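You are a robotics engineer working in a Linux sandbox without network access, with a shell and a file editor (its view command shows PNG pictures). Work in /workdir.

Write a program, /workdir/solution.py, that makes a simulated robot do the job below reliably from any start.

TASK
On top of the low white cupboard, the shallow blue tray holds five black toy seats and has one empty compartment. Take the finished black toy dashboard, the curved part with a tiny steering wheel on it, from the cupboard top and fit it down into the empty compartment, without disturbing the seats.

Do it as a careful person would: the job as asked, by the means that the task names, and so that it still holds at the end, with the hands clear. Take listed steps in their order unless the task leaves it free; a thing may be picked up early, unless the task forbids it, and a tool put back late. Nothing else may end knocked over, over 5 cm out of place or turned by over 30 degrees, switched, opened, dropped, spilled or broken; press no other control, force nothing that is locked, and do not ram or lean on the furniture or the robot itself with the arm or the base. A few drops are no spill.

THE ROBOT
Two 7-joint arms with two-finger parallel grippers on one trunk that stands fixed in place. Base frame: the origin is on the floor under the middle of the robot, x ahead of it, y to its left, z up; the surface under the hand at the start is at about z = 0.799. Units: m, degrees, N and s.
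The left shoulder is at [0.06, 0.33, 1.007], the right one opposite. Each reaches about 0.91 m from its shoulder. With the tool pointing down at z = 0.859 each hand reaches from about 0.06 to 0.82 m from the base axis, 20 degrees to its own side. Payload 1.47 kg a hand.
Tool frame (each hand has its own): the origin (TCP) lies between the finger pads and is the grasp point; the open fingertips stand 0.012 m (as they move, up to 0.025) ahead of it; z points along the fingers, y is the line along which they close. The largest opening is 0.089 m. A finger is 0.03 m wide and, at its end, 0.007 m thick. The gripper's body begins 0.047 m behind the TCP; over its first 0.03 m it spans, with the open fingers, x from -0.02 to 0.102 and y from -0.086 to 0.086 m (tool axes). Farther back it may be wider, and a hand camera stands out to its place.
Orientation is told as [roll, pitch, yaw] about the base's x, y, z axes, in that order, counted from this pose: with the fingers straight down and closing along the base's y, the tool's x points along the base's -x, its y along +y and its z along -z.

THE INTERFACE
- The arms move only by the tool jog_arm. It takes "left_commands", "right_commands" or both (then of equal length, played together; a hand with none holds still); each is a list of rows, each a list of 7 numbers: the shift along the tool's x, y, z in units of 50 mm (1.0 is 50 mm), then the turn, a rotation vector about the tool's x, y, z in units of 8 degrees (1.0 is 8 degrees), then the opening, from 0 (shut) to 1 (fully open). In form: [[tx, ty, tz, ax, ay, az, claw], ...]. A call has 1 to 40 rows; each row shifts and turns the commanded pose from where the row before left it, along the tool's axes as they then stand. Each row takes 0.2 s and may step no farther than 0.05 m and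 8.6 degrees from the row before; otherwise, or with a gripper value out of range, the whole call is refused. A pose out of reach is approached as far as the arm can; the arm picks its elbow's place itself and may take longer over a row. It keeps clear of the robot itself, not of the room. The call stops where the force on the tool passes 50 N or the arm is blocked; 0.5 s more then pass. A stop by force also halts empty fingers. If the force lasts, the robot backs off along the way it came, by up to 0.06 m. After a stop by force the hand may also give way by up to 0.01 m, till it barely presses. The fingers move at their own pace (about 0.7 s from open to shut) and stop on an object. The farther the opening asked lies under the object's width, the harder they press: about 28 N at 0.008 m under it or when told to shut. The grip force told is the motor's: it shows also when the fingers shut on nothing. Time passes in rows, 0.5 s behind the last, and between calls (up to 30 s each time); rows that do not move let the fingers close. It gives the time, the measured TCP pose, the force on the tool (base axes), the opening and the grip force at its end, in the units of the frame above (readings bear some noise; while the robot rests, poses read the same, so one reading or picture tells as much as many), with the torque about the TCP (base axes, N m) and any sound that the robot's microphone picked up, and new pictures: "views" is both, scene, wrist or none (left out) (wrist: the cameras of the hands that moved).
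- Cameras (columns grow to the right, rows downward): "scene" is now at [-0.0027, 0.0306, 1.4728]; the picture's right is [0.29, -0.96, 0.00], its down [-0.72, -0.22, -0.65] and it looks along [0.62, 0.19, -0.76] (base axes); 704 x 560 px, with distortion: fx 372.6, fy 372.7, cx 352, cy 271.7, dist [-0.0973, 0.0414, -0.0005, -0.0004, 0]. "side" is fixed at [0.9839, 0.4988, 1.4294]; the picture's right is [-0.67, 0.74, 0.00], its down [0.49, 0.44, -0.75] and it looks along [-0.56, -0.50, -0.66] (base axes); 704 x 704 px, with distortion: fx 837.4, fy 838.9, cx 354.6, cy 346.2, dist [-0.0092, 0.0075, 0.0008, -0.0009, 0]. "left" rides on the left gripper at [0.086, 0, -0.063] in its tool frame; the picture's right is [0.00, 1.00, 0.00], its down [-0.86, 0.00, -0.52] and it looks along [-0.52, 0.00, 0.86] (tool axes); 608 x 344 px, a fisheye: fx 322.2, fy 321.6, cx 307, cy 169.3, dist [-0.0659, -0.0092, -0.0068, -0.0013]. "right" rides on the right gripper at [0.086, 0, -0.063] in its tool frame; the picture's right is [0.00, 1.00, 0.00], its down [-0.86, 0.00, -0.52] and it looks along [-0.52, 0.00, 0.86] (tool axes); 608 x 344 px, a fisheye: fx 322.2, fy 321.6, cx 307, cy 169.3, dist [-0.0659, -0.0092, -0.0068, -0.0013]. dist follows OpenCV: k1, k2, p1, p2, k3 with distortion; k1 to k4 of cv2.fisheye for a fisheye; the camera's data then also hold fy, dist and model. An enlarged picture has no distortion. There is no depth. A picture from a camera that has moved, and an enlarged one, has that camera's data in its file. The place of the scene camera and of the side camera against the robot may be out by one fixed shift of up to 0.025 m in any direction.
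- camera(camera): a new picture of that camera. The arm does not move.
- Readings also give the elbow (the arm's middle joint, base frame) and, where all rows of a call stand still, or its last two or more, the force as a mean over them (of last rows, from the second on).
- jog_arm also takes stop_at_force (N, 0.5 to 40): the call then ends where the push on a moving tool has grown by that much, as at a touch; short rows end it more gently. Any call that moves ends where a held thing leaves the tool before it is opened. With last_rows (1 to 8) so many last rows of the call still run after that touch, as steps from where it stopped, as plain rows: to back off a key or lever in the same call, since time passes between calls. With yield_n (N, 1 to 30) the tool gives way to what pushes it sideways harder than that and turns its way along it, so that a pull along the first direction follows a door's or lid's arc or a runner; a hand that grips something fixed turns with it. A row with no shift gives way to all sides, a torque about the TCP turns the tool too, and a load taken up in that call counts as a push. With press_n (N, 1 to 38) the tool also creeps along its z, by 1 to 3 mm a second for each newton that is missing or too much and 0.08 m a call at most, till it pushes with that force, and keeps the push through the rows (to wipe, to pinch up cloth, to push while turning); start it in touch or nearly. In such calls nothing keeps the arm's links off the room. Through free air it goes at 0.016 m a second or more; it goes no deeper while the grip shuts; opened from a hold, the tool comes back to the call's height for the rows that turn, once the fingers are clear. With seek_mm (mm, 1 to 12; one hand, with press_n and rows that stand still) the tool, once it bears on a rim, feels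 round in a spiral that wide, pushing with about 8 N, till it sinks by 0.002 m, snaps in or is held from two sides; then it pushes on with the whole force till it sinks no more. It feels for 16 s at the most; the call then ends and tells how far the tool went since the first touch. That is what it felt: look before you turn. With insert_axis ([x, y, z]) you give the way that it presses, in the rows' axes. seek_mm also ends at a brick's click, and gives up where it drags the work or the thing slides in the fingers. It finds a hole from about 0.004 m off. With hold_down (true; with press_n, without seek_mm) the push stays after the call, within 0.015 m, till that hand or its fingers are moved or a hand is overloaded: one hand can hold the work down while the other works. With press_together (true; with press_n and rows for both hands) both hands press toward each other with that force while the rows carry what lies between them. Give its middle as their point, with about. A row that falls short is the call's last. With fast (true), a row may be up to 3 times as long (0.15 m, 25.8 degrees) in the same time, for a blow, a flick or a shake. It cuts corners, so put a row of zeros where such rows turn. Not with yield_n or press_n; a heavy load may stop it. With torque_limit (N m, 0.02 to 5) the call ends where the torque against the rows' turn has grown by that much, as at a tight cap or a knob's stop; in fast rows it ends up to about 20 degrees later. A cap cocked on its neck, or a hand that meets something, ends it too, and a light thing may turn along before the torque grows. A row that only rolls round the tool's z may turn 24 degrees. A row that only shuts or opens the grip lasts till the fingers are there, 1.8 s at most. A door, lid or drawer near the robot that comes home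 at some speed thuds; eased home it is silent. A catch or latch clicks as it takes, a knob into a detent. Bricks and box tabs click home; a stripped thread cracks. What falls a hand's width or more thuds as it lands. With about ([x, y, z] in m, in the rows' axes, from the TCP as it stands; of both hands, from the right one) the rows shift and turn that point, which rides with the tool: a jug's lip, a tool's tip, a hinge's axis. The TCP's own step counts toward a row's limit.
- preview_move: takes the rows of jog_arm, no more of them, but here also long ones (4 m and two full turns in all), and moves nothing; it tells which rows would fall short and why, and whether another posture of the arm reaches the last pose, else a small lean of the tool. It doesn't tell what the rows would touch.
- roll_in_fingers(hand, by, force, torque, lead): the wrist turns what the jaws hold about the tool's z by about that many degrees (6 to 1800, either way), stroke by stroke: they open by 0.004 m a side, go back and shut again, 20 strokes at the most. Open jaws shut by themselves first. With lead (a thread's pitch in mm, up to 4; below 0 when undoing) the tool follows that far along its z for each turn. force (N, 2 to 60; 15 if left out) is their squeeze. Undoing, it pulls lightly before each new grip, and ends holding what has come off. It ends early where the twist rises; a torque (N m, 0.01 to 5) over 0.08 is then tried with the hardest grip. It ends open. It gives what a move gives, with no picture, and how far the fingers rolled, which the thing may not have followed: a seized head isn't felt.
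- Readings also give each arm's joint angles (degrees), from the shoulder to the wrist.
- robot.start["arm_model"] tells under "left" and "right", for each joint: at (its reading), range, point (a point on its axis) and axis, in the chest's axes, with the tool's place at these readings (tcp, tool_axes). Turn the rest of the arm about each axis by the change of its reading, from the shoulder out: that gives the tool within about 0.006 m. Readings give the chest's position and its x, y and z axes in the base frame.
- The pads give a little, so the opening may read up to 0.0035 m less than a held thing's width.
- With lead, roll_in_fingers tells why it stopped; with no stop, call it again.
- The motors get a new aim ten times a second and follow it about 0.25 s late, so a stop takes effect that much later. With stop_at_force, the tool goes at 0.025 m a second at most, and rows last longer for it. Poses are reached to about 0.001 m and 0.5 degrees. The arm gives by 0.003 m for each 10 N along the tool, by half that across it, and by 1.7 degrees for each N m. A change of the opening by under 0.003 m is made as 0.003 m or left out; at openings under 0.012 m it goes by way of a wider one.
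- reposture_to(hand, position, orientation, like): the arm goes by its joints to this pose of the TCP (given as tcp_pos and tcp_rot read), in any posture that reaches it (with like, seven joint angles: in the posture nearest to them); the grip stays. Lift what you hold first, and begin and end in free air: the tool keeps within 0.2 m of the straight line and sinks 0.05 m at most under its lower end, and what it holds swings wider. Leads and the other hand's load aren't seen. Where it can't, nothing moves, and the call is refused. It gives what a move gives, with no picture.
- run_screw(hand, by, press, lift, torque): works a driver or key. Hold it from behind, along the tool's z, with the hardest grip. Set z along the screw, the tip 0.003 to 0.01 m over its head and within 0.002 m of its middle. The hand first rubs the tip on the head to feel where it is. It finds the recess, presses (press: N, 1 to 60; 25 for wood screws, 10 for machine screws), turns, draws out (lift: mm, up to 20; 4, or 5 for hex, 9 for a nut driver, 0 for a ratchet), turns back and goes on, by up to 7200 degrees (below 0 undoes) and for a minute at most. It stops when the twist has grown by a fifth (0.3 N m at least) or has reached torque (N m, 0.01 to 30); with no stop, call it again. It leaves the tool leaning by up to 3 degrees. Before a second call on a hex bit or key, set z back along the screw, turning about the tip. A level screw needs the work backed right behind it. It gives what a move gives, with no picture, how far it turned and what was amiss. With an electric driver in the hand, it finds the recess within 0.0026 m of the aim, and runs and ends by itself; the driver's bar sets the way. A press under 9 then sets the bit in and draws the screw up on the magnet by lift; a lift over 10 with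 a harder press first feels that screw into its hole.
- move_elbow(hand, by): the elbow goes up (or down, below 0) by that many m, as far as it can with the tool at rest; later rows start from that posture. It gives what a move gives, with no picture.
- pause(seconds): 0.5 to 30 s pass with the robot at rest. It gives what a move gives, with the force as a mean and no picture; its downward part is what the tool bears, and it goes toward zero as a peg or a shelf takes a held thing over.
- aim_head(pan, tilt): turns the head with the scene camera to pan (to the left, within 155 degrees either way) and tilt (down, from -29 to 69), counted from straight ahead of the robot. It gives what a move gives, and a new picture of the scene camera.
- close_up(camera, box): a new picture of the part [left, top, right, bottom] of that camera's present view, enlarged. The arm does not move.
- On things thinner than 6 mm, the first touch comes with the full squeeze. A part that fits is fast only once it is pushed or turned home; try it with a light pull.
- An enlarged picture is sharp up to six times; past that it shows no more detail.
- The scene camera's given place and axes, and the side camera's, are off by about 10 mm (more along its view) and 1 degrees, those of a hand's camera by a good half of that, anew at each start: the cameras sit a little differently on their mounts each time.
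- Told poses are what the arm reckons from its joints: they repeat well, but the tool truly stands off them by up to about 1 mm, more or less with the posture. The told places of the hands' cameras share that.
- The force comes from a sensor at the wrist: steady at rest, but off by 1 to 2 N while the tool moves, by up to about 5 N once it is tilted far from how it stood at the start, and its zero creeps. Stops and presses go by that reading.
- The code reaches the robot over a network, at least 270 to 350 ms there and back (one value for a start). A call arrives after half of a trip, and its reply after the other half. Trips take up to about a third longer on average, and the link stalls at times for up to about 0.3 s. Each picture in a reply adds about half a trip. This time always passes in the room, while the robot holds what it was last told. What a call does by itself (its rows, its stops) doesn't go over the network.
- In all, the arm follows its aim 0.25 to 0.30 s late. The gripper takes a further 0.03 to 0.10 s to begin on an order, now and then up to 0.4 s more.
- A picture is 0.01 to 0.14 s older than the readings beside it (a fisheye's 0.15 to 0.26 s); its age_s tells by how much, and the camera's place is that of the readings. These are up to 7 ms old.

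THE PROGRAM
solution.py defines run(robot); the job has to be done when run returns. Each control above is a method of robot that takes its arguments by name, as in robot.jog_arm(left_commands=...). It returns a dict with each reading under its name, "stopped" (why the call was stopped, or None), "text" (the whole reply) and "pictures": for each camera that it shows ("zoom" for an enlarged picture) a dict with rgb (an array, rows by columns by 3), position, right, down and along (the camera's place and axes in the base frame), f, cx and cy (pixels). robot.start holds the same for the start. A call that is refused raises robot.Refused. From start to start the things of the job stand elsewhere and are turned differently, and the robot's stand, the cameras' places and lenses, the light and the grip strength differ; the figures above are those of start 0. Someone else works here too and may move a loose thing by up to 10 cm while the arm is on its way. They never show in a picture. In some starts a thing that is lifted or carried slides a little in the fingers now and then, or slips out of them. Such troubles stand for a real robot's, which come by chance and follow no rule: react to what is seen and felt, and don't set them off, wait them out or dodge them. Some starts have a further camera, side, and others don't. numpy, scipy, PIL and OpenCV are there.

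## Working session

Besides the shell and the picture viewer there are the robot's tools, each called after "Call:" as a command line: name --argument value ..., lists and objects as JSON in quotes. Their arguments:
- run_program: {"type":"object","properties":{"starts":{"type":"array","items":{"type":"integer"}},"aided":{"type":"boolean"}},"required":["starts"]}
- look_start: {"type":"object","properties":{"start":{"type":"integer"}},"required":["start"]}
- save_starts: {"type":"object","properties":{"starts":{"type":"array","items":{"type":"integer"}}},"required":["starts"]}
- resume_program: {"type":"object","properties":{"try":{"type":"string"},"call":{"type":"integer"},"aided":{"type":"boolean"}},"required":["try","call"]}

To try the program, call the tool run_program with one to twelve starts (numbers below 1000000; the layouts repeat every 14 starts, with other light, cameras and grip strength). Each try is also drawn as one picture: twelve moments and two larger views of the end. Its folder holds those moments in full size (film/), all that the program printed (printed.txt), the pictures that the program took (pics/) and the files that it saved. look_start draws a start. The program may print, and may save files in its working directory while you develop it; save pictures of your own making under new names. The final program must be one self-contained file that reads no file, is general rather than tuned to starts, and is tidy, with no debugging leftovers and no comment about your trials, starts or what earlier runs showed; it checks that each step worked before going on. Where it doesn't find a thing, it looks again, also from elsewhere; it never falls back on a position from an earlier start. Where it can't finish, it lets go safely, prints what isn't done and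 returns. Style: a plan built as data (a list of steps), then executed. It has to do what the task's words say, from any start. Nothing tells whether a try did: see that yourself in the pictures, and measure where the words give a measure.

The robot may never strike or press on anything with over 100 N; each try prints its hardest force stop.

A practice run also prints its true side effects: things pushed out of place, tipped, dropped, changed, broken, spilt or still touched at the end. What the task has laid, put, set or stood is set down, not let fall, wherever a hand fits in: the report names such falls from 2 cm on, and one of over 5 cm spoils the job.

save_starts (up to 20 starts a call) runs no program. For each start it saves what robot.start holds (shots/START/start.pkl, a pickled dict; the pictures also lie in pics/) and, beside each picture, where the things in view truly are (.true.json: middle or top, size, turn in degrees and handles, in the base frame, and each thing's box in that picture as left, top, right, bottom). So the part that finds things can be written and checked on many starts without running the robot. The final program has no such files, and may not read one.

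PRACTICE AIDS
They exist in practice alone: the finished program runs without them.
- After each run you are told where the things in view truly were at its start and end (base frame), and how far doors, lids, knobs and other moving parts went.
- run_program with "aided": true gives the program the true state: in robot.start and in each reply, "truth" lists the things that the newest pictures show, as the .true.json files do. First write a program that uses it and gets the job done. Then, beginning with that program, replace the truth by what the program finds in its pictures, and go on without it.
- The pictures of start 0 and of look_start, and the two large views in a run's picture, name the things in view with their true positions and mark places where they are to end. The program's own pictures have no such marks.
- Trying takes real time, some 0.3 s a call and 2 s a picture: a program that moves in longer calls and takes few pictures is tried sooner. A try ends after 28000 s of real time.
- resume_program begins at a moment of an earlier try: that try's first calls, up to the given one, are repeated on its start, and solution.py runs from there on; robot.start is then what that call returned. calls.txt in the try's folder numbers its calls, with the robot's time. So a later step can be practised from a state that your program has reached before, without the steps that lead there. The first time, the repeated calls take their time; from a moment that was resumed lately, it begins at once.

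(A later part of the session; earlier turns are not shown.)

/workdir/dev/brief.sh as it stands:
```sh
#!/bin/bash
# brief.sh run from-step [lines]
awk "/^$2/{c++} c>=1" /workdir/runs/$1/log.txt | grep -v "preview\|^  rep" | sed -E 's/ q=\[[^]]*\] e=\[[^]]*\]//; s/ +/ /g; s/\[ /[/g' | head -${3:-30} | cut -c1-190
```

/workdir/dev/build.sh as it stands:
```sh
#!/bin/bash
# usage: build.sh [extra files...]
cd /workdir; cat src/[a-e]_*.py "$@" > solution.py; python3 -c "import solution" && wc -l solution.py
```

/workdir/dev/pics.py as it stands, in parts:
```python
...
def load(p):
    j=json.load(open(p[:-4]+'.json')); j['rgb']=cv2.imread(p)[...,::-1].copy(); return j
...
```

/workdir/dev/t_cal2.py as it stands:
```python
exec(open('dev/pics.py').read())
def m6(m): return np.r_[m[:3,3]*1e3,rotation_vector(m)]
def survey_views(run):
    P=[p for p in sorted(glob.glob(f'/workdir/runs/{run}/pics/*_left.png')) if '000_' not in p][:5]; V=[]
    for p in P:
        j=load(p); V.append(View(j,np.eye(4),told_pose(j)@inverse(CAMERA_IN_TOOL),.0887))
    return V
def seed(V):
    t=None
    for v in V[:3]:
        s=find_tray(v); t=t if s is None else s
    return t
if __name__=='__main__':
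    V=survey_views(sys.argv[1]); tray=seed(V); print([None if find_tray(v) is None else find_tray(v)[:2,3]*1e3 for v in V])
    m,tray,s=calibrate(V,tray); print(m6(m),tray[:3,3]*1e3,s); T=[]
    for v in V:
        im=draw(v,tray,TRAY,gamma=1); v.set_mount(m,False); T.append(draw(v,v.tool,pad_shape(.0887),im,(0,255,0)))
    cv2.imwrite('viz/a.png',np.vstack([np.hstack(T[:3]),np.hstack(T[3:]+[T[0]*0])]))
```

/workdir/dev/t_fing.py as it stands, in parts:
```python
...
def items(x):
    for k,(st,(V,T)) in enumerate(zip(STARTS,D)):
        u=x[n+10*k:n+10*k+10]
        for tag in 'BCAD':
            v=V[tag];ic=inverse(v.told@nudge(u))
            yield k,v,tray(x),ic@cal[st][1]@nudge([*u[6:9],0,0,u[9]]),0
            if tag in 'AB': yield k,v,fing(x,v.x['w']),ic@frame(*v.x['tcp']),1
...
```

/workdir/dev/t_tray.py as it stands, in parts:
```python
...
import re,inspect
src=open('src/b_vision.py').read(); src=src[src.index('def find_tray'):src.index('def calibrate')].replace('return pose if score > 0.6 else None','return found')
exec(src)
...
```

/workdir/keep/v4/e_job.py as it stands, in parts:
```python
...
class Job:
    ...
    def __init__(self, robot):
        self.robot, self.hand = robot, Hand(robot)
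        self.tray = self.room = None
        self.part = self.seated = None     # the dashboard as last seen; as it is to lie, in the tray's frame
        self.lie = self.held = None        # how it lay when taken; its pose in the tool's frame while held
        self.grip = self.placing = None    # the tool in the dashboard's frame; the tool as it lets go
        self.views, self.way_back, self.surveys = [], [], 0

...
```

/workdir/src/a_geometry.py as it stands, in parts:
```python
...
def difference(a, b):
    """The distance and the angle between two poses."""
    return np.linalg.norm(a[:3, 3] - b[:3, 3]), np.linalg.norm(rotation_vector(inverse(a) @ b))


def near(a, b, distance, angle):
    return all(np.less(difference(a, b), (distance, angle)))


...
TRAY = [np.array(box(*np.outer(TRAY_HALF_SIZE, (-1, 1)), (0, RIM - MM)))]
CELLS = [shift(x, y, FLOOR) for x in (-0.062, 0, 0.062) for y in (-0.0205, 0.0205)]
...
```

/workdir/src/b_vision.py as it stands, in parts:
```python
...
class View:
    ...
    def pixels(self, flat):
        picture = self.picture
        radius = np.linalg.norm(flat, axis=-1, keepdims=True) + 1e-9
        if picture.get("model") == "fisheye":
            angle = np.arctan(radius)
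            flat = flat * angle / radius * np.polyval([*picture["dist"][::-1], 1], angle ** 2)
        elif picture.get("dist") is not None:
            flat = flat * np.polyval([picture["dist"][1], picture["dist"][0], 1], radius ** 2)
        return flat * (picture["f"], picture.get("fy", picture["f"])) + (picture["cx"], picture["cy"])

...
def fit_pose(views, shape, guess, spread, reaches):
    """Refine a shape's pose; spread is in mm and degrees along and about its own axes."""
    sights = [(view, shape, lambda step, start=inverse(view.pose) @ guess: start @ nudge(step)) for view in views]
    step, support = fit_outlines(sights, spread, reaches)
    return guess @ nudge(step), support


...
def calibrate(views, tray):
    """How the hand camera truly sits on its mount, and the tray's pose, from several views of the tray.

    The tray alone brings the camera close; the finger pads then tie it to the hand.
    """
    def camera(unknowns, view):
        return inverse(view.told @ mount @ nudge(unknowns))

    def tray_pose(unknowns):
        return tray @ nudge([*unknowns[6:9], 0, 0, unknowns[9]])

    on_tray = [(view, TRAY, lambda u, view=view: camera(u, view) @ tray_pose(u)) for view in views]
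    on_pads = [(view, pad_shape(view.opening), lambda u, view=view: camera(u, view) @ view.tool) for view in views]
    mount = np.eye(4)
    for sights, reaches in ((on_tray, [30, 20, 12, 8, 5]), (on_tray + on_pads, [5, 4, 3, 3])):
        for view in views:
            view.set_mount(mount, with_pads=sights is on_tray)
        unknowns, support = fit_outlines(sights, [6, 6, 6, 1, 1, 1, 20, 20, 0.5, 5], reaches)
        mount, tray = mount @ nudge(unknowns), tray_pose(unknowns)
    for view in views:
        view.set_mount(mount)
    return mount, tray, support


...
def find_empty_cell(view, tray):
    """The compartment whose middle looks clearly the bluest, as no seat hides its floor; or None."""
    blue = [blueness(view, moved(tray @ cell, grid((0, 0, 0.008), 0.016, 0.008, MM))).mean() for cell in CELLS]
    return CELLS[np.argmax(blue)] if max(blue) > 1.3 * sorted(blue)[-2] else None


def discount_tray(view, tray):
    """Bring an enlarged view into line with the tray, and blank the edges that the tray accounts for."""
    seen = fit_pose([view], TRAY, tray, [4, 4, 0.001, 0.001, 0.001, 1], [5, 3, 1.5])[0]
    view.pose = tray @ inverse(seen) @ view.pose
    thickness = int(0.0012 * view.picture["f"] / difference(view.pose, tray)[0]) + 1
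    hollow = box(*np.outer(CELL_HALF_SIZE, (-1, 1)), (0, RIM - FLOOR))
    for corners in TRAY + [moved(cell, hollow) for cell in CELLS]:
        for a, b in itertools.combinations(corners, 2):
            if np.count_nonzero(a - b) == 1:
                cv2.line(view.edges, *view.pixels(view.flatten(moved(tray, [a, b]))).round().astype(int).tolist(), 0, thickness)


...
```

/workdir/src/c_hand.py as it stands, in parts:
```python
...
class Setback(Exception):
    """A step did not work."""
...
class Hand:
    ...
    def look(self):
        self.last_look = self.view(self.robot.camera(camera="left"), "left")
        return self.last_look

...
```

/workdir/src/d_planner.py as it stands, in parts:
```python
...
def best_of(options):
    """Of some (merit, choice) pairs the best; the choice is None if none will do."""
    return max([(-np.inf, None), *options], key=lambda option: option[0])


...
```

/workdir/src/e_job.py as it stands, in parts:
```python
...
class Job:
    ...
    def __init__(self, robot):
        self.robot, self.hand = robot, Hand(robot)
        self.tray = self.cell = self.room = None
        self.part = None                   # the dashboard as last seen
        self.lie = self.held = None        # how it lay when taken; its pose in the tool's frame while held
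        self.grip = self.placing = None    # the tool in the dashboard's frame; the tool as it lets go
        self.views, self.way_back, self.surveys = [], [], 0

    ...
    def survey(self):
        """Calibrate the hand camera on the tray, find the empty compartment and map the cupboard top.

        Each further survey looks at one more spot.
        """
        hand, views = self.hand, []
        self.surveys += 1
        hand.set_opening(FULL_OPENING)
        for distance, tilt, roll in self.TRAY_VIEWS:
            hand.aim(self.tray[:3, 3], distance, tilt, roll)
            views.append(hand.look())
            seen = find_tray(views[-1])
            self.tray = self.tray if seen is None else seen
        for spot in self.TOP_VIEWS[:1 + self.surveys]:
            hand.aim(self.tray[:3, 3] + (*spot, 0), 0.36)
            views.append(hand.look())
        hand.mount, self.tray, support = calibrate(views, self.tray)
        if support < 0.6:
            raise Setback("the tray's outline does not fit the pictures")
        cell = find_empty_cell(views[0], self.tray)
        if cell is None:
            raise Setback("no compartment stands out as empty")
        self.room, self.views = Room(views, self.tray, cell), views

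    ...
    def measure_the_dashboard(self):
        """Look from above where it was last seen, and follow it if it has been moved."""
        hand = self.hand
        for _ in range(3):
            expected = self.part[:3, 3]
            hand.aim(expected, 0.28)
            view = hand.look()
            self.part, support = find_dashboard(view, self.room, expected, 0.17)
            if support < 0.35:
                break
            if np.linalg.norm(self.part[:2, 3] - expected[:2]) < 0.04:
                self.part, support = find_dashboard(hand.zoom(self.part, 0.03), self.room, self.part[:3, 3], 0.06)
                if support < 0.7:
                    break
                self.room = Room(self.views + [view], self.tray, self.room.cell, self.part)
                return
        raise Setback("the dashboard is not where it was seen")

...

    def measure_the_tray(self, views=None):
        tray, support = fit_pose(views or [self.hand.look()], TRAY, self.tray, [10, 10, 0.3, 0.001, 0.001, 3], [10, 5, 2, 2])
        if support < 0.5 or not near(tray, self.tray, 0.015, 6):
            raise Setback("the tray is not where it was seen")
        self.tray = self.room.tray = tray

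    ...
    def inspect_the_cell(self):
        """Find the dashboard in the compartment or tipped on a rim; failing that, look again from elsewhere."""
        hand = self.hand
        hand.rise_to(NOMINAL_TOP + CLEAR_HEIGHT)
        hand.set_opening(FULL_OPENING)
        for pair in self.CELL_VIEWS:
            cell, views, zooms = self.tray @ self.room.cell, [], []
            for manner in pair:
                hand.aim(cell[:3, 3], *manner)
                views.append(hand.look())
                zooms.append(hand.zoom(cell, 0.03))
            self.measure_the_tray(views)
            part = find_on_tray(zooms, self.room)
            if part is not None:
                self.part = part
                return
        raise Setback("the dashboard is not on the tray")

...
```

```bash
cd /workdir; time python3 dev/t_cal6.py 019_start44 020_start44 021_start67 014_start53 021_start64 021_start65 021_start62 021_start70; for i in 0 1 2 3 4 5; do python3 -c "
import pickle;s=pickle.load(open('shots/$i/start.pkl','rb'))
print([(k,v['f'],v['cx'],v['cy']) for k,v in s['pictures'].items()])"; done
```

```text
start44 [  0.5  -5.4 -11.6   0.1   0.4   0.2] z 799.3 [0. 0. 0.] [0.32 0.42]
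start44 [ 0.5 -5.6 -8.5 -0.   0.4  0.2] z 801.0 [-1.7  0.   0. ] [0.38 0.23]
start44 [ 0.7 -5.1 -9.4 -2.2  1.5  0.2] z 799.6 [-0.8  6.3 12.5] [0.3  0.24]
start44 [  0.5  -5.4 -11.5   0.1   0.4   0.1] z 798.6 [0. 0. 0.] [0.42 0.4 ]
start44 [ 0.4 -5.6 -8.5 -0.   0.4  0.2] z 800.6 [-1.6  0.   0. ] [0.42 0.25]
start44 [ 0.6 -5.1 -9.5 -2.5  1.5  0.1] z 798.9 [-0.7  6.  14. ] [0.38 0.24]
start67 [  2.7   2.7 -10.    0.3   0.6  -1.8] z 799.8 [0. 0. 0.] [0.31 0.6 ]
start67 [ 2.7  2.6 -9.9  0.3  0.7 -1.8] z 799.9 [-0.1  0.   0. ] [0.31 0.55]
start67 [  3.9   2.7 -10.5   1.2   2.7  -1.5] z 799.4 [ 0.4 12.4 -4.7] [0.32 0.24]
start53 [-0.8  5.1 -4.1  0.4  0.7  0.1] z 798.9 [0. 0. 0.] [0.27 0.18]
start53 [-0.7  5.1 -2.3  0.4  0.7  0.2] z 800.5 [-1.3  0.   0. ] [0.37 0.26]
start53 [-0.5  5.5 -2.9 -1.4  1.7  0.1] z 799.6 [-0.7  5.5 10. ] [0.28 0.28]
start64 [ -2.9  -1.3 -14.2   0.1  -0.4   0.1] z 798.8 [0. 0. 0.] [0.26 0.44]
start64 [ -2.8  -2.  -11.6  -0.1  -0.4   0.2] z 799.8 [-1.2  0.   0. ] [0.22 0.22]
start64 [ -2.7  -1.8 -11.8  -0.5   0.2   0.2] z 799.5 [-1.   3.1  2.4] [0.2  0.23]
start65 [  1.8  -3.  -13.6   0.   -0.2   0.1] z 798.1 [0. 0. 0.] [0.3  0.26]
start65 [  1.9  -3.4 -11.7  -0.1  -0.2   0.2] z 799.3 [-1.  0.  0.] [0.26 0.24]
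start65 [  1.7  -3.5 -11.6   0.3  -0.7   0.1] z 799.6 [-1.1 -3.3 -2.1] [0.22 0.25]
start62 [ 3.6  0.6  2.7  0.   0.2 -0. ] z 800.2 [0. 0. 0.] [0.19 0.04]
start62 [ 3.6  0.4  3.3 -0.   0.2 -0. ] z 800.6 [-0.3  0.   0. ] [0.17 0.15]
start62 [ 3.6  0.3  3.4  0.1  0.3 -0. ] z 800.6 [-0.4  0.3 -0.9] [0.18 0.19]
start70 [ 0.5 -0.5 10.  -0.4  0.6 -0.2] z 800.5 [0. 0. 0.] [0.18 0.22]
start70 [ 0.4 -0.5 10.2 -0.5  0.6 -0.2] z 800.7 [-0.1  0.   0. ] [0.19 0.25]
start70 [ 0.3 -0.5 10.3 -0.3  0.3 -0.2] z 800.7 [-0.2 -1.8 -0.6] [0.19 0.25]
[('scene', 372.6, 352.0, 271.7), ('right', 322.2, 307.0, 169.3), ('left', 322.2, 307.0, 169.3), ('side', 837.4, 354.6, 346.2)]
[('scene', 333.3, 352.0, 271.7), ('right', 322.2, 307.0, 169.3), ('left', 322.2, 307.0, 169.3), ('side', 906.1, 354.6, 346.2)]
[('scene', 400.5, 352.0, 271.7), ('right', 322.2, 307.0, 169.3), ('left', 322.2, 307.0, 169.3), ('side', 825.4, 354.6, 346.2)]
[('scene', 372.9, 352.0, 271.7), ('right', 322.2, 307.0, 169.3), ('left', 322.2, 307.0, 169.3), ('side', 719.6, 354.6, 346.2)]
[('scene', 341.1, 352.0, 271.7), ('right', 322.2, 307.0, 169.3), ('left', 322.2, 307.0, 169.3), ('side', 780.6, 354.6, 346.2)]
[('scene', 348.9, 352.0, 271.7), ('right', 322.2, 307.0, 169.3), ('left', 322.2, 307.0, 169.3), ('side', 846.1, 354.6, 346.2)]
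real	0m15.659s
user	0m24.976s
sys	0m0.325s
```

```bash
cd /workdir; mkdir -p keep/v5 && cp src/* keep/v5/ && python3 - <<'E'
import re
def sub(f,a,b):
    s=open(f).read(); assert s.count(a)==1,(f,a,s.count(a)); open(f,'w').write(s.replace(a,b))
B='src/b_vision.py'; J='src/e_job.py'
sub(B,'+ (picture["cx"], picture["cy"])','+ (picture["cx"], picture["cy"]) - 0.5')
sub(B,'(on_tray + on_pads, [5, 4, 3, 3])','(on_tray + on_pads, [10, 8, 6, 4, 3, 3])')
sub(B,'''def discount_tray(view, tray):''','''def same_cell(room, tray):
    """The compartment that an earlier map has as the empty one, for a new pose of the tray."""
    return min(CELLS, key=lambda cell: np.linalg.norm(tray[:3, :3] @ cell[:3, 3] - room.tray[:3, :3] @ room.cell[:3, 3]))


def discount_tray(view, tray):''')
sub(J,'''        self.tray = self.cell = self.room = None
''','''        self.tray = self.room = None
        self.dragged = np.zeros(2)         # how far the tray has crept while the hand was at it
''')
sub(J,'''        cell = find_empty_cell(views[0], self.tray)
''','''        cell = find_empty_cell(views[0], self.tray) if self.room is None else same_cell(self.room, self.tray)
''')
sub(J,'''        hand = self.hand
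        for _ in range(3):
            expected = self.part[:3, 3]
''','''        hand = self.hand
        if self.part is None:
            raise Setback("it has not been spotted yet")
        for _ in range(3):
            expected = self.part[:3, 3]
''')
sub(J,'''    def measure_the_tray(self, views=None):
        tray, support = fit_pose(views or [self.hand.look()], TRAY, self.tray, [10, 10, 0.3, 0.001, 0.001, 3], [10, 5, 2, 2])
        if support < 0.5 or not near(tray, self.tray, 0.015, 6):
            raise Setback("the tray is not where it was seen")
''','''    def measure_the_tray(self, views=None, reaches=(10, 5, 2, 2)):
        tray, support = fit_pose(views or [self.hand.look()], TRAY, self.tray, [10, 10, 0.3, 0.001, 0.001, 3], reaches)
        if support < 0.5 or not near(tray, self.tray, 0.015, 6):
            raise Setback("the tray is not where it was seen")
        self.dragged += (tray - self.tray)[:2, 3]
''')
sub(J,'self.measure_the_tray(views)','self.measure_the_tray(views, reaches=(15, 10, 6, 4))')
sub(J,'''        hand = self.hand
        stroke = best_of(''','''        hand = self.hand
        if np.linalg.norm(self.dragged) > 0.03:
            raise Setback("more pushing would drag the tray out of its place")
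        stroke = best_of(''')
E
dev/build.sh dev/hook.py; cat dev/lib.py | head; cat > dev/t_cal7.py <<'E'
__name__='x'; exec(open('dev/t_cal2.py').read()); cv2.setNumThreads(1)
runs=sorted(glob.glob('runs/01[459]*')+glob.glob('runs/021*'))
for run in runs[int(sys.argv[1])::2]:
    V=survey_views(run[5:]); m,tray,s=calibrate(V,seed(V)); out=[]
    for v in V[:3]:
        p,_=fit_pose([v],TRAY,tray,[20,20,.001,.001,.001,5],[10,5,3,3]); out.append(difference(p,tray)[0]*1e3)
    print(run[-2:],'s%.2f z%.1f mz%.0f d%.1f'%(s,tray[2,3]*1e3,m[2,3]*1e3,max(out)),end=' | ')
E
(python3 dev/t_cal7.py 0 > /tmp/a0 &  python3 dev/t_cal7.py 1 > /tmp/a1; wait); cat /tmp/a0; echo; cat /tmp/a1
```

```text
1208 solution.py
import pickle,time,sys,glob
exec(''.join(open(f).read() for f in sorted(glob.glob('/workdir/src/[a-e]_*.py'))))
np.set_printoptions(precision=2,suppress=True,linewidth=200)
def mk(v): return View(*v)
def draw(v,pose,shape=DASHBOARD,im=None,col=(0,0,255),gamma=.6):
    if im is None: im=((v.rgb[...,::-1]/255)**gamma*255).astype('uint8').copy()
    if pose is None: return im
    ic=inverse(v.pose)@pose;pts,nr=outline(ic,shape,v.blocked)
    for q in v.pixels(flatten(moved(ic,pts))): cv2.circle(im,tuple(int(round(a)) for a in q),1,col,-1)
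    return im
48 s0.88 z800.8 mz-12 d0.7 | 50 s0.88 z800.5 mz16 d0.7 | 52 s0.90 z799.9 mz-0 d0.5 | 54 s0.91 z801.2 mz1 d0.5 | 56 s0.87 z800.1 mz-3 d0.4 | 58 s0.86 z800.6 mz-0 d0.9 | 20 s0.89 z799.6 mz-3 d0.4 | 44 s0.71 z800.2 mz-14 d1.7 | 57 s0.87 z799.1 mz4 d0.8 | 44 s0.72 z800.8 mz-14 d0.8 | 52 s0.90 z800.0 mz-0 d1.0 | 59 s0.89 z799.8 mz-5 d0.6 | 61 s0.89 z800.4 mz7 d0.6 | 63 s0.92 z799.5 mz12 d0.5 | 65 s0.86 z798.7 mz-14 d1.5 | 67 s0.78 z798.4 mz-9 d0.6 | 69 s0.87 z799.5 mz-6 d0.2 | 71 s0.87 z799.8 mz-3 d0.1 | 
49 s0.90 z799.1 mz-0 d0.2 | 51 s0.91 z800.1 mz-2 d0.3 | 53 s0.81 z800.0 mz-5 d2.6 | 55 s0.80 z801.4 mz1 d2.3 | 57 s0.87 z799.2 mz4 d0.8 | 59 s0.89 z799.8 mz-5 d0.3 | 41 s0.86 z800.0 mz-11 d0.5 | 45 s0.88 z799.7 mz6 d0.3 | 59 s0.89 z800.1 mz-5 d0.9 | 50 s0.89 z800.1 mz16 d0.5 | 57 s0.87 z799.2 mz4 d0.7 | 60 s0.89 z799.4 mz-1 d0.2 | 62 s0.90 z800.3 mz3 d0.4 | 64 s0.88 z799.4 mz-15 d1.1 | 66 s0.86 z801.0 mz5 d1.3 | 68 s0.90 z799.9 mz9 d0.5 | 70 s0.90 z800.4 mz10 d0.2 | 72 s0.90 z799.4 mz4 d0.4 | 
```

Call:
run_program --starts '[100,101,102,103,104,105,106,107,108,109,110,111]'

```text
start 100: the program ran to its end; ended at 121 s after 55 calls; force stops 0; side effects: none; picture: runs/030_start100/film.png
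truly, at the start (base frame, m): finished toy dashboard middle [0.533, 0.043, 0.804], turned -55.0 degrees; front right cell of the blue packing tray top [0.689, -0.037, 0.802], turned -90.0 degrees; yellow weighing dish middle [0.6, 0.285, 0.81], turned -86.0 degrees; parts bin middle [0.69, -0.2, 0.862], turned -93.0 degrees; toy rear seat middle [0.69, 0.091, 0.809], turned -90.0 degrees; toy rear seat middle [0.69, 0.029, 0.809], turned -90.0 degrees; toy rear seat middle [0.731, 0.091, 0.809], turned -90.0 degrees; blue packing tray middle [0.71, 0.025, 0.808], turned -90.0 degrees; toy rear seat middle [0.731, 0.029, 0.809], turned -90.0 degrees; toy rear seat middle [0.731, -0.033, 0.809], turned -90.0 degrees; tape dispenser middle [0.79, 0.32, 0.836], turned -80.0 degrees
truly, at the end (base frame, m): finished toy dashboard middle [0.689, -0.037, 0.806], turned -104.0 degrees; front right cell of the blue packing tray top [0.69, -0.034, 0.802], turned -90.0 degrees; toy rear seat middle [0.69, 0.032, 0.809], turned -90.0 degrees; toy rear seat middle [0.69, 0.094, 0.809], turned -90.0 degrees; blue packing tray middle [0.71, 0.028, 0.808], turned -90.0 degrees; toy rear seat middle [0.731, 0.032, 0.809], turned -90.0 degrees; toy rear seat middle [0.731, 0.094, 0.809], turned -90.0 degrees; toy rear seat middle [0.731, -0.03, 0.809], turned -90.0 degrees; yellow weighing dish middle [0.6, 0.285, 0.81], turned -86.0 degrees; parts bin middle [0.69, -0.2, 0.862], turned -93.0 degrees
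truly, parts that move: right supply cupboard door turns from 0 (shut) to 108 (open) degrees: 0 at the start, 0 to 0 on the way, 0 at the end; left supply cupboard door turns from 0 (shut) to 108 (open) degrees: 0 at the start, 0 to 0 on the way, 0 at the end
Done: the dashboard lies in the compartment.

start 101: the program ran to its end; ended at 118 s after 53 calls; force stops 0; side effects: none; picture: runs/030_start101/film.png
truly, at the start (base frame, m): finished toy dashboard middle [0.574, 0.229, 0.804], turned 111.0 degrees; front right cell of the blue packing tray top [0.739, -0.01, 0.802], turned -90.0 degrees; yellow weighing dish middle [0.65, 0.312, 0.81], turned -86.0 degrees
truly, at the end (base frame, m): finished toy dashboard middle [0.74, -0.01, 0.806], turned 90.0 degrees; front right cell of the blue packing tray top [0.739, -0.011, 0.802], turned -90.0 degrees; toy rear seat middle [0.74, 0.055, 0.809], turned -90.0 degrees; toy rear seat middle [0.74, 0.118, 0.809], turned -90.0 degrees; blue packing tray middle [0.76, 0.051, 0.808], turned -90.0 degrees; toy rear seat middle [0.781, 0.055, 0.809], turned -90.0 degrees; toy rear seat middle [0.781, 0.118, 0.809], turned -90.0 degrees; toy rear seat middle [0.781, -0.007, 0.809], turned -90.0 degrees; yellow weighing dish middle [0.65, 0.312, 0.81], turned -86.0 degrees; tape dispenser middle [0.84, 0.27, 0.836], turned -80.0 degrees; parts bin middle [0.74, -0.25, 0.862], turned -93.0 degrees
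truly, parts that move: left supply cupboard door turns from 0 (shut) to 108 (open) degrees: 0 at the start, 0 to 0 on the way, 0 at the end
Done: the dashboard lies in the compartment.

start 102: the program ran to its end; ended at 112 s after 53 calls; force stops 0; side effects: none; picture: runs/030_start102/film.png
truly, at the start (base frame, m): finished toy dashboard middle [0.584, 0.19, 0.804], turned 52.0 degrees; front right cell of the blue packing tray top [0.689, 0.064, 0.802], turned -90.0 degrees; yellow weighing dish middle [0.6, 0.386, 0.81], turned -86.0 degrees; toy rear seat middle [0.69, 0.192, 0.809], turned -90.0 degrees; toy rear seat middle [0.69, 0.13, 0.809], turned -90.0 degrees; toy rear seat middle [0.731, 0.192, 0.809], turned -90.0 degrees; blue packing tray middle [0.71, 0.126, 0.808], turned -90.0 degrees; toy rear seat middle [0.731, 0.13, 0.809], turned -90.0 degrees; tape dispenser middle [0.79, 0.32, 0.836], turned -80.0 degrees; toy rear seat middle [0.731, 0.068, 0.809], turned -90.0 degrees; parts bin middle [0.69, -0.2, 0.862], turned -93.0 degrees
truly, at the end (base frame, m): finished toy dashboard middle [0.689, 0.064, 0.806], turned 90.0 degrees; front right cell of the blue packing tray top [0.689, 0.064, 0.802], turned -90.0 degrees; toy rear seat middle [0.69, 0.13, 0.809], turned -90.0 degrees; toy rear seat middle [0.69, 0.192, 0.809], turned -90.0 degrees; blue packing tray middle [0.71, 0.126, 0.808], turned -90.0 degrees; toy rear seat middle [0.731, 0.13, 0.809], turned -90.0 degrees; toy rear seat middle [0.731, 0.192, 0.809], turned -90.0 degrees; toy rear seat middle [0.731, 0.068, 0.809], turned -90.0 degrees; yellow weighing dish middle [0.6, 0.386, 0.81], turned -86.0 degrees; tape dispenser middle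 [0.79, 0.32, 0.836], turned -80.0 degrees; parts bin middle [0.69, -0.2, 0.862], turned -93.0 degrees
truly, parts that move: left supply cupboard door turns from 0 (shut) to 108 (open) degrees: 0 at the start, 0 to 0 on the way, 0 at the end
Done: the dashboard lies in the compartment.

start 103: the program ran to its end; ended at 115 s after 53 calls; force stops 0; side effects: none; picture: runs/030_start103/film.png
truly, at the start (base frame, m): finished toy dashboard middle [0.54, 0.052, 0.804], turned -167.0 degrees; front right cell of the blue packing tray top [0.689, -0.042, 0.802], turned -90.0 degrees; parts bin middle [0.69, -0.2, 0.862], turned -93.0 degrees; yellow weighing dish middle [0.6, 0.28, 0.81], turned -86.0 degrees; toy rear seat middle [0.69, 0.086, 0.809], turned -90.0 degrees
truly, at the end (base frame, m): finished toy dashboard middle [0.689, -0.044, 0.806], turned -106.0 degrees; front right cell of the blue packing tray top [0.689, -0.042, 0.802], turned -90.0 degrees; toy rear seat middle [0.69, 0.024, 0.809], turned -90.0 degrees; toy rear seat middle [0.69, 0.086, 0.809], turned -90.0 degrees; blue packing tray middle [0.71, 0.02, 0.808], turned -90.0 degrees; toy rear seat middle [0.731, 0.024, 0.809], turned -90.0 degrees; toy rear seat middle [0.731, 0.086, 0.809], turned -90.0 degrees; toy rear seat middle [0.731, -0.038, 0.809], turned -90.0 degrees; yellow weighing dish middle [0.6, 0.28, 0.81], turned -86.0 degrees; parts bin middle [0.69, -0.2, 0.862], turned -93.0 degrees
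truly, parts that move: left supply cupboard door turns from 0 (shut) to 108 (open) degrees: 0 at the start, 0 to 0 on the way, 0 at the end; right supply cupboard door turns from 0 (shut) to 108 (open) degrees: 0 at the start, 0 to 0 on the way, 0 at the end
Done: the dashboard lies in the compartment.

start 104: the program ran to its end; ended at 121 s after 55 calls; force stops 0; side effects: none; picture: runs/030_start104/film.png
truly, at the start (base frame, m): finished toy dashboard middle [0.606, 0.187, 0.804], turned 129.0 degrees; front right cell of the blue packing tray top [0.757, -0.002, 0.802], turned -90.0 degrees; yellow weighing dish middle [0.668, 0.32, 0.81], turned -86.0 degrees; parts bin middle [0.69, -0.2, 0.862], turned -93.0 degrees; toy rear seat middle [0.758, 0.126, 0.809], turned -90.0 degrees
truly, at the end (base frame, m): finished toy dashboard middle [0.757, -0.004, 0.806], turned 90.0 degrees; front right cell of the blue packing tray top [0.758, -0.006, 0.802], turned -89.0 degrees; toy rear seat middle [0.758, 0.06, 0.809], turned -89.0 degrees; toy rear seat middle [0.757, 0.122, 0.809], turned -89.0 degrees; blue packing tray middle [0.778, 0.056, 0.808], turned -89.0 degrees; toy rear seat middle [0.799, 0.061, 0.809], turned -89.0 degrees; toy rear seat middle [0.798, 0.123, 0.809], turned -89.0 degrees; toy rear seat middle [0.799, -0.002, 0.809], turned -89.0 degrees; yellow weighing dish middle [0.668, 0.32, 0.81], turned -86.0 degrees; parts bin middle [0.69, -0.2, 0.862], turned -93.0 degrees; tape dispenser middle [0.79, 0.32, 0.836], turned -80.0 degrees
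truly, parts that move: left supply cupboard door turns from 0 (shut) to 108 (open) degrees: 0 at the start, 0 to 0 on the way, 0 at the end
Done: the dashboard lies in the compartment.

start 105: the program ran to its end; ended at 114 s after 53 calls; force stops 0; side effects: none; picture: runs/030_start105/film.png
truly, at the start (base frame, m): finished toy dashboard middle [0.68, 0.228, 0.804], turned 50.0 degrees; front right cell of the blue packing tray top [0.731, -0.002, 0.802], turned -90.0 degrees; lot card middle [0.51, 0.66, 0.761], turned -94.0 degrees; fume fan plug middle [0.655, 0.612, 0.835], turned 180.0 degrees; parts bin middle [0.69, -0.2, 0.862], turned -93.0 degrees
truly, at the end (base frame, m): finished toy dashboard middle [0.732, -0.003, 0.806], turned 90.0 degrees; front right cell of the blue packing tray top [0.731, -0.002, 0.802], turned -90.0 degrees; toy rear seat middle [0.732, 0.064, 0.809], turned -90.0 degrees; toy rear seat middle [0.732, 0.126, 0.809], turned -90.0 degrees; blue packing tray middle [0.752, 0.06, 0.808], turned -90.0 degrees; toy rear seat middle [0.773, 0.064, 0.809], turned -90.0 degrees; toy rear seat middle [0.773, 0.126, 0.809], turned -90.0 degrees; toy rear seat middle [0.773, 0.002, 0.809], turned -90.0 degrees; yellow weighing dish middle [0.642, 0.32, 0.81], turned -86.0 degrees; parts bin middle [0.69, -0.2, 0.862], turned -93.0 degrees; tape dispenser middle [0.79, 0.32, 0.836], turned -80.0 degrees
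truly, parts that move: left supply cupboard door turns from 0 (shut) to 108 (open) degrees: 0 at the start, 0 to 0 on the way, 0 at the end
Done: the dashboard lies in the compartment.

start 106: the program ran to its end; ended at 122 s after 53 calls; force stops 0; side effects: none; picture: runs/030_start106/film.png
truly, at the start (base frame, m): finished toy dashboard middle [0.732, 0.072, 0.804], turned -110.0 degrees; front right cell of the blue packing tray top [0.789, 0.013, 0.802], turned -90.0 degrees; yellow weighing dish middle [0.7, 0.335, 0.81], turned -86.0 degrees
truly, at the end (base frame, m): finished toy dashboard middle [0.789, 0.011, 0.806], turned -90.0 degrees; front right cell of the blue packing tray top [0.788, 0.009, 0.802], turned -90.0 degrees; toy rear seat middle [0.789, 0.075, 0.809], turned -90.0 degrees; toy rear seat middle [0.789, 0.138, 0.809], turned -90.0 degrees; blue packing tray middle [0.809, 0.071, 0.808], turned -90.0 degrees; toy rear seat middle [0.83, 0.075, 0.809], turned -90.0 degrees; toy rear seat middle [0.83, 0.137, 0.809], turned -90.0 degrees; toy rear seat middle [0.83, 0.013, 0.809], turned -90.0 degrees; yellow weighing dish middle [0.7, 0.335, 0.81], turned -86.0 degrees; tape dispenser middle [0.89, 0.27, 0.836], turned -80.0 degrees
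truly, parts that move: left supply cupboard door turns from 0 (shut) to 108 (open) degrees: 0 at the start, 0 to 0 on the way, 0 at the end
Done: the dashboard lies in the compartment.

start 107: the program ran to its end; ended at 118 s after 53 calls; force stops 0; side effects: none; picture: runs/030_start107/film.png
truly, at the start (base frame, m): finished toy dashboard middle [0.619, 0.207, 0.804], turned 82.0 degrees; front right cell of the blue packing tray top [0.781, -0.002, 0.802], turned -90.0 degrees; parts bin middle [0.69, -0.2, 0.862], turned -93.0 degrees; yellow weighing dish middle [0.692, 0.32, 0.81], turned -86.0 degrees
truly, at the end (base frame, m): finished toy dashboard middle [0.781, -0.003, 0.806], turned 91.0 degrees; front right cell of the blue packing tray top [0.782, -0.002, 0.802], turned -90.0 degrees; toy rear seat middle [0.782, 0.064, 0.809], turned -90.0 degrees; toy rear seat middle [0.782, 0.126, 0.809], turned -90.0 degrees; blue packing tray middle [0.802, 0.06, 0.808], turned -90.0 degrees; toy rear seat middle [0.823, 0.064, 0.809], turned -90.0 degrees; toy rear seat middle [0.823, 0.126, 0.809], turned -90.0 degrees; toy rear seat middle [0.823, 0.002, 0.809], turned -90.0 degrees; yellow weighing dish middle [0.692, 0.32, 0.81], turned -86.0 degrees; parts bin middle [0.69, -0.2, 0.862], turned -93.0 degrees; tape dispenser middle [0.79, 0.32, 0.836], turned -80.0 degrees
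truly, parts that move: left supply cupboard door turns from 0 (shut) to 108 (open) degrees: 0 at the start, 0 to 0 on the way, 0 at the end
Done: the dashboard lies in the compartment.

start 108: the program ran to its end; ended at 121 s after 53 calls; force stops 0; side effects: none; picture: runs/030_start108/film.png
truly, at the start (base frame, m): finished toy dashboard middle [0.58, 0.162, 0.804], turned -64.0 degrees; front right cell of the blue packing tray top [0.829, -0.002, 0.802], turned -90.0 degrees; yellow weighing dish middle [0.74, 0.32, 0.81], turned -86.0 degrees; parts bin middle [0.74, -0.2, 0.862], turned -93.0 degrees; tape dispenser middle [0.84, 0.32, 0.836], turned -80.0 degrees
truly, at the end (base frame, m): finished toy dashboard middle [0.829, -0.003, 0.806], turned -90.0 degrees; front right cell of the blue packing tray top [0.829, -0.002, 0.802], turned -90.0 degrees; toy rear seat middle [0.83, 0.126, 0.809], turned -90.0 degrees; toy rear seat middle [0.83, 0.064, 0.809], turned -90.0 degrees; blue packing tray middle [0.85, 0.06, 0.808], turned -90.0 degrees; toy rear seat middle [0.871, 0.126, 0.809], turned -90.0 degrees; toy rear seat middle [0.871, 0.064, 0.809], turned -90.0 degrees; yellow weighing dish middle [0.74, 0.32, 0.81], turned -86.0 degrees; toy rear seat middle [0.871, 0.002, 0.809], turned -90.0 degrees; parts bin middle [0.74, -0.2, 0.862], turned -93.0 degrees; tape dispenser middle [0.84, 0.32, 0.836], turned -80.0 degrees
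truly, parts that move: left supply cupboard door turns from 0 (shut) to 108 (open) degrees: 0 at the start, 0 to 0 on the way, 0 at the end
Done: the dashboard lies in the compartment.

start 109: the program ran to its end; ended at 118 s after 53 calls; force stops 0; side effects: none; picture: runs/030_start109/film.png
truly, at the start (base frame, m): finished toy dashboard middle [0.545, 0.099, 0.804], turned -118.0 degrees; front right cell of the blue packing tray top [0.752, -0.052, 0.802], turned -90.0 degrees; yellow weighing dish middle [0.663, 0.27, 0.81], turned -86.0 degrees; toy rear seat middle [0.753, 0.076, 0.809], turned -90.0 degrees; parts bin middle [0.69, -0.25, 0.862], turned -93.0 degrees; tape dispenser middle [0.79, 0.27, 0.836], turned -80.0 degrees; toy rear seat middle [0.753, 0.014, 0.809], turned -90.0 degrees
truly, at the end (base frame, m): finished toy dashboard middle [0.753, -0.053, 0.806], turned -90.0 degrees; front right cell of the blue packing tray top [0.752, -0.052, 0.802], turned -90.0 degrees; toy rear seat middle [0.753, 0.014, 0.809], turned -90.0 degrees; toy rear seat middle [0.753, 0.076, 0.809], turned -90.0 degrees; blue packing tray middle [0.773, 0.01, 0.808], turned -90.0 degrees; toy rear seat middle [0.794, 0.014, 0.809], turned -90.0 degrees; toy rear seat middle [0.794, 0.076, 0.809], turned -90.0 degrees; toy rear seat middle [0.794, -0.048, 0.809], turned -90.0 degrees; yellow weighing dish middle [0.663, 0.27, 0.81], turned -86.0 degrees; parts bin middle [0.69, -0.25, 0.862], turned -93.0 degrees; tape dispenser middle [0.79, 0.27, 0.836], turned -80.0 degrees
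truly, parts that move: left supply cupboard door turns from 0 (shut) to 108 (open) degrees: 0 at the start, 0 to 0 on the way, 0 at the end
Done: the dashboard lies in the compartment.

start 110: the program ran to its end; ended at 121 s after 53 calls; force stops 0; side effects: none; picture: runs/030_start110/film.png
truly, at the start (base frame, m): finished toy dashboard middle [0.599, 0.048, 0.804], turned 86.0 degrees; front right cell of the blue packing tray top [0.693, -0.002, 0.802], turned -90.0 degrees; yellow weighing dish middle [0.604, 0.32, 0.81], turned -86.0 degrees; toy rear seat middle [0.694, 0.126, 0.809], turned -90.0 degrees; toy rear seat middle [0.694, 0.064, 0.809], turned -90.0 degrees; toy rear seat middle [0.735, 0.126, 0.809], turned -90.0 degrees; blue packing tray middle [0.714, 0.06, 0.808], turned -90.0 degrees
truly, at the end (base frame, m): finished toy dashboard middle [0.693, -0.002, 0.806], turned 90.0 degrees; front right cell of the blue packing tray top [0.693, -0.002, 0.802], turned -90.0 degrees; toy rear seat middle [0.694, 0.064, 0.809], turned -90.0 degrees; toy rear seat middle [0.694, 0.126, 0.809], turned -90.0 degrees; blue packing tray middle [0.714, 0.06, 0.808], turned -90.0 degrees; toy rear seat middle [0.735, 0.064, 0.809], turned -90.0 degrees; toy rear seat middle [0.735, 0.126, 0.809], turned -90.0 degrees; toy rear seat middle [0.735, 0.002, 0.809], turned -90.0 degrees; yellow weighing dish middle [0.604, 0.32, 0.81], turned -86.0 degrees; parts bin middle [0.74, -0.2, 0.862], turned -93.0 degrees
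truly, parts that move: left supply cupboard door turns from 0 (shut) to 108 (open) degrees: 0 at the start, 0 to 0 on the way, 0 at the end; right supply cupboard door turns from 0 (shut) to 108 (open) degrees: 0 at the start, 0 to 0 on the way, 0 at the end
Done: the dashboard lies in the compartment.

start 111: the program ran to its end; ended at 121 s after 53 calls; force stops 0; side effects: none; picture: runs/030_start111/film.png
truly, at the start (base frame, m): finished toy dashboard middle [0.569, -0.008, 0.804], turned -40.0 degrees; front right cell of the blue packing tray top [0.739, -0.052, 0.802], turned -90.0 degrees; yellow weighing dish middle [0.65, 0.27, 0.81], turned -86.0 degrees; parts bin middle [0.74, -0.2, 0.862], turned -93.0 degrees; toy rear seat middle [0.74, 0.076, 0.809], turned -90.0 degrees; toy rear seat middle [0.74, 0.014, 0.809], turned -90.0 degrees; toy rear seat middle [0.781, 0.076, 0.809], turned -90.0 degrees; blue packing tray middle [0.76, 0.01, 0.808], turned -90.0 degrees
truly, at the end (base frame, m): finished toy dashboard middle [0.738, -0.055, 0.806], turned -105.0 degrees; front right cell of the blue packing tray top [0.739, -0.052, 0.802], turned -90.0 degrees; toy rear seat middle [0.74, 0.014, 0.809], turned -90.0 degrees; toy rear seat middle [0.74, 0.076, 0.809], turned -90.0 degrees; blue packing tray middle [0.76, 0.01, 0.808], turned -90.0 degrees; toy rear seat middle [0.781, 0.014, 0.809], turned -90.0 degrees; toy rear seat middle [0.781, 0.076, 0.809], turned -90.0 degrees; toy rear seat middle [0.781, -0.048, 0.809], turned -90.0 degrees; yellow weighing dish middle [0.65, 0.27, 0.81], turned -86.0 degrees; parts bin middle [0.74, -0.2, 0.862], turned -93.0 degrees
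truly, parts that move: right supply cupboard door turns from 0 (shut) to 108 (open) degrees: 0 at the start, 0 to 0 on the way, 0 at the end
Done: the dashboard lies in the compartment.
```

```bash
cd /workdir; for n in 100 104 106; do echo == $n; dev/brief.sh 030_start$n measure_the_tray 24; done
```

```text
== 100
measure_the_tray
 fit tray s=0.98 [709.5 22.5 799.6] [-0. 0. 89.7] d=[-0.6 0.3 0. ] [-0. 0. -0.] 
fit_it_in
 jog t=69.0 n=5 [681. -38. 855.8] w=55.1 g=16.2 F=[0.1, 0.3, -0.2] 
 jog t=70.3 n=2 [681.9 -38.9 848.4] w=55.1 g=16.4 F=[0.0, 0.1, -0.1] 
 fit tray s=0.96 [709.6 22.8 800. ] [-0. -0. 89.8] d=[0.2 -0.1 0.4] [0. -0. 0.1] 
 fit faint s=0.64 [685.1 -38.5 818.9] [0.3 0.2 -104.3] d=[0. -0. 0.] [0.3 0.2 -0. ] None
 off placing [4.7 0.6 -4.2] [0. 0. -0.] in cell [-0.8 -0.3] depth -2.9
 jog t=73.4 n=4 [681.2 -38. 843. ] w=55.1 g=16.4 F=[0.1, 0.1, 0.5] 
 fit faint s=0.61 [684.8 -38. 813.3] [6.1 0.3 -104.5] d=[-0. 0. -0.4] [6.1 0.3 -0.3] None
 off placing [0.5 0.3 -0.5] [0. 0.1 0. ] in cell [-0.1 0.4] depth 3.1
 jog t=76.0 n=4 [684.5 -38.9 843.5] w=55.1 g=16.3 F=[0.3, -0.5, 2.2] 
 fit faint s=0.63 [684.9 -37.9 813.3] [0.4 -1.4 -103.8] d=[0.1 0. -0.1] [0.3 -1.3 0.4] None
 off placing [0.4 0. -0.5] [-0.1 0.1 -0.1] in cell [-0. -0.1] depth 3.3
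 jog t=78.5 n=3 [684.2 -38.5 842.6] w=61.5 g=0.4 F=[-0.1, -0.2, 0.8] 
 jog t=80.3 n=4 [684.7 -38.1 882.2] w=61.5 g=0.0 F=[-0.1, 0.5, 0.2] 
see_it_seated
 jog t=82.0 n=4 [683.8 -38.1 969.1] w=61.5 g=0.0 F=[0.0, 0.3, -0.1] 
 jog t=83.9 n=3 [684. -38. 969.1] w=88.4 g=0.1 F=[0.2, 0.2, -0.2] 
 jog t=85.5 n=4 [653.7 -18.7 983.7] w=88.4 g=0.1 F=[0.1, 0.1, -0.2] 
 jog t=90.2 n=7 [533.7 53.6 952.9] w=88.4 g=0.3 F=[0.4, 0.5, -0.3] 
 fit tray s=0.99 [709.6 26.4 798.8] [0. -0. 89.8] d=[3.6 -0. -1.2] [0. -0. 0.] 
 fit faint s=0.50 [685.2 -35.7 800.1] [4.7 -0.5 -104.2] d=[1.3 3.2 -6.4] [-25.3 -1.5 -1.6] None
 found 31 cpu 83.0 in cell [-0.2 3.7 -0.8] [4.7 -0.5 166. ] tray [709.6 26.4 798.8] [0. -0. 89.8]
== 104
measure_the_tray
 fit tray s=0.97 [777.6 57.5 800.8] [-0. -0. 89.9] d=[-1. 0.2 1.1] [-0. -0. -0.1] 
fit_it_in
 jog t=69.8 n=4 [756.5 -4.5 854.3] w=55.2 g=18.0 F=[-0.7, 0.0, 0.4] 
 jog t=71.1 n=2 [756.1 -4.9 848.8] w=55.2 g=18.3 F=[-0.3, -0.5, 0.7] 
 fit tray s=0.97 [777.4 57.4 801.2] [-0. -0. 89.9] d=[-0.1 0.1 0.4] [-0. 0. -0.] 
 fit faint s=0.66 [760.6 -7.1 819.7] [-0.3 -0.6 89.9] d=[-0.1 -0. 0. ] [-0.2 -0.4 0.1] None
 off placing [3.9 0.2 -4.2] [0.1 0. 0.2] in cell [-0.3 -0.4] depth -2.3
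 jog t=74.4 n=4 [755.5 -4.1 844.2] w=55.2 g=18.2 F=[-0.9, -1.1, 1.8] 
 fit faint s=0.62 [759.4 -6.4 815. ] [-0.3 -2.1 89.7] d=[0. -0.1 0.3] [-0.3 -2. -0.1] None
 off placing [-0.5 -0.4 -1. ] [0. 0. 0.1] in cell [0. 0.9] depth 3.0
 jog t=76.5 n=2 [756.4 -4. 843.6] w=55.2 g=18.4 F=[-0.7, -0.5, 2.6] 
 fit faint s=0.62 [760.6 -6.4 814.9] [-0.6 -1.8 89.9] d=[-0. -0.1 0.2] [-0.5 -1.8 -0. ] None
 off placing [0.4 -0.5 -0.2] [0. 0.1 0.1] in cell [0.1 -0.3] depth 3.0
 jog t=79.1 n=3 [756.7 -4.5 843. ] w=61.6 g=1.2 F=[-0.9, -0.3, 1.3] 
 jog t=80.8 n=4 [757.2 -4.9 882.7] w=61.6 g=0.0 F=[-0.7, -0.2, 0.5] 
see_it_seated
 jog t=82.5 n=4 [757.1 -4.6 969.6] w=61.6 g=0.0 F=[-0.5, -0.2, 0.5] 
 jog t=84.3 n=3 [757.1 -4.6 969.6] w=88.3 g=0.1 F=[-0.5, -0.1, 0.5] 
 jog t=86.2 n=5 [720.7 13.4 984.5] w=88.3 g=0.1 F=[-0.5, -0.7, 0.0] 
 jog t=90.8 n=7 [594.5 74.2 953.9] w=88.3 g=0.1 F=[-1.2, -0.5, -0.3] 
 fit tray s=1.00 [777.1 53.4 800.4] [-0. -0. 90.5] d=[-4.1 0.4 -0.8] [-0. -0. 0.6] 
 fit faint s=0.48 [760.7 -8.7 801.9] [-1.2 -1.4 90.5] d=[2.4 -0.2 -0.5] [-1.2 -1.4 0. ] None
 found 2 cpu 79.0 in cell [0.1 -3.6 -0.4] [-1.2 -1.4 0. ] tray [777.1 53.4 800.4] [-0. -0. 90.5]
== 106
measure_the_tray
 fit tray s=1.00 [810.7 74. 800.3] [-0. -0. 90.2] d=[0.1 0.3 0.6] [-0. -0. 0.1] 
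fit_it_in
 jog t=72.3 n=5 [780.6 12.7 853.8] w=55.2 g=16.8 F=[-0.3, 0.1, -0.2] 
 jog t=73.8 n=2 [780.9 12.2 848.4] w=55.2 g=16.6 F=[-0.4, -0.1, -0.1] 
 fit tray s=0.97 [810.6 73.3 800.6] [-0. 0. 90.1] d=[-0.7 0.2 0.4] [-0. 0. -0.] 
 fit faint s=0.56 [787.1 13.6 818.1] [2. 0.2 -89.7] d=[-0. 0.2 -0.7] [2.2 -0.1 0. ] None
 off placing [5.6 0.7 -3.9] [0.2 -0.2 0.1] in cell [0. -0.1] depth -1.3
 jog t=77.1 n=4 [780.8 12.1 842.1] w=55.2 g=17.0 F=[0.0, 0.0, 1.1] 
 fit faint s=0.51 [787.1 13.8 811.4] [1.7 0.1 -89.6] d=[-0.1 0.2 -0.9] [1.8 -0. 0.1] None
 off placing [0.1 -0.1 0.2] [0.2 -0.1 0. ] in cell [0.2 -0.2] depth 5.3
 jog t=79.6 n=3 [780.4 11.7 841.9] w=61.7 g=0.0 F=[-0.1, 0.0, 0.0] 
 jog t=81.3 n=4 [780.5 12.5 881.2] w=61.7 g=0.1 F=[-0.4, 0.1, -0.2] 
see_it_seated
 jog t=83.1 n=4 [780.7 12.1 970.1] w=61.7 g=0.1 F=[-0.3, 0.0, -0.2] 
 jog t=85.0 n=3 [780.7 12. 970.2] w=88.3 g=0.0 F=[-0.2, -0.1, -0.2] 
 jog t=87.2 n=6 [751.9 28.5 984.4] w=88.3 g=0.1 F=[-0.2, 0.0, 0.0] 
 jog t=90.9 n=6 [624. 84.5 952.8] w=88.3 g=0.1 F=[-0.5, -0.1, -0.2] 
 fit tray s=1.00 [809.4 70.3 800.6] [0. 0. 89.8] d=[-3. 1.1 -0. ] [0. -0. -0.3] 
 fit faint s=0.60 [786.1 12.4 802.3] [-0.8 0.5 -89.3] d=[1.2 0.8 -6.8] [-1. -14.5 0.9] None
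 found 14 cpu 70.6 in cell [4.1 2.7 -0.3] [-0.8 0.5 -179.1] tray [809.4 70.3 800.6] [0. 0. 89.8]
withdraw
 jog t=120.2 n=2 [623.7 84.5 969.3] w=88.3 g=0.1 F=[-0.1, -0.1, -0.3] 
 jog t=122.0 n=4 [609.5 90.8 1080.2] w=88.3 g=0.1 F=[0.0, 0.0, -0.4] 
```

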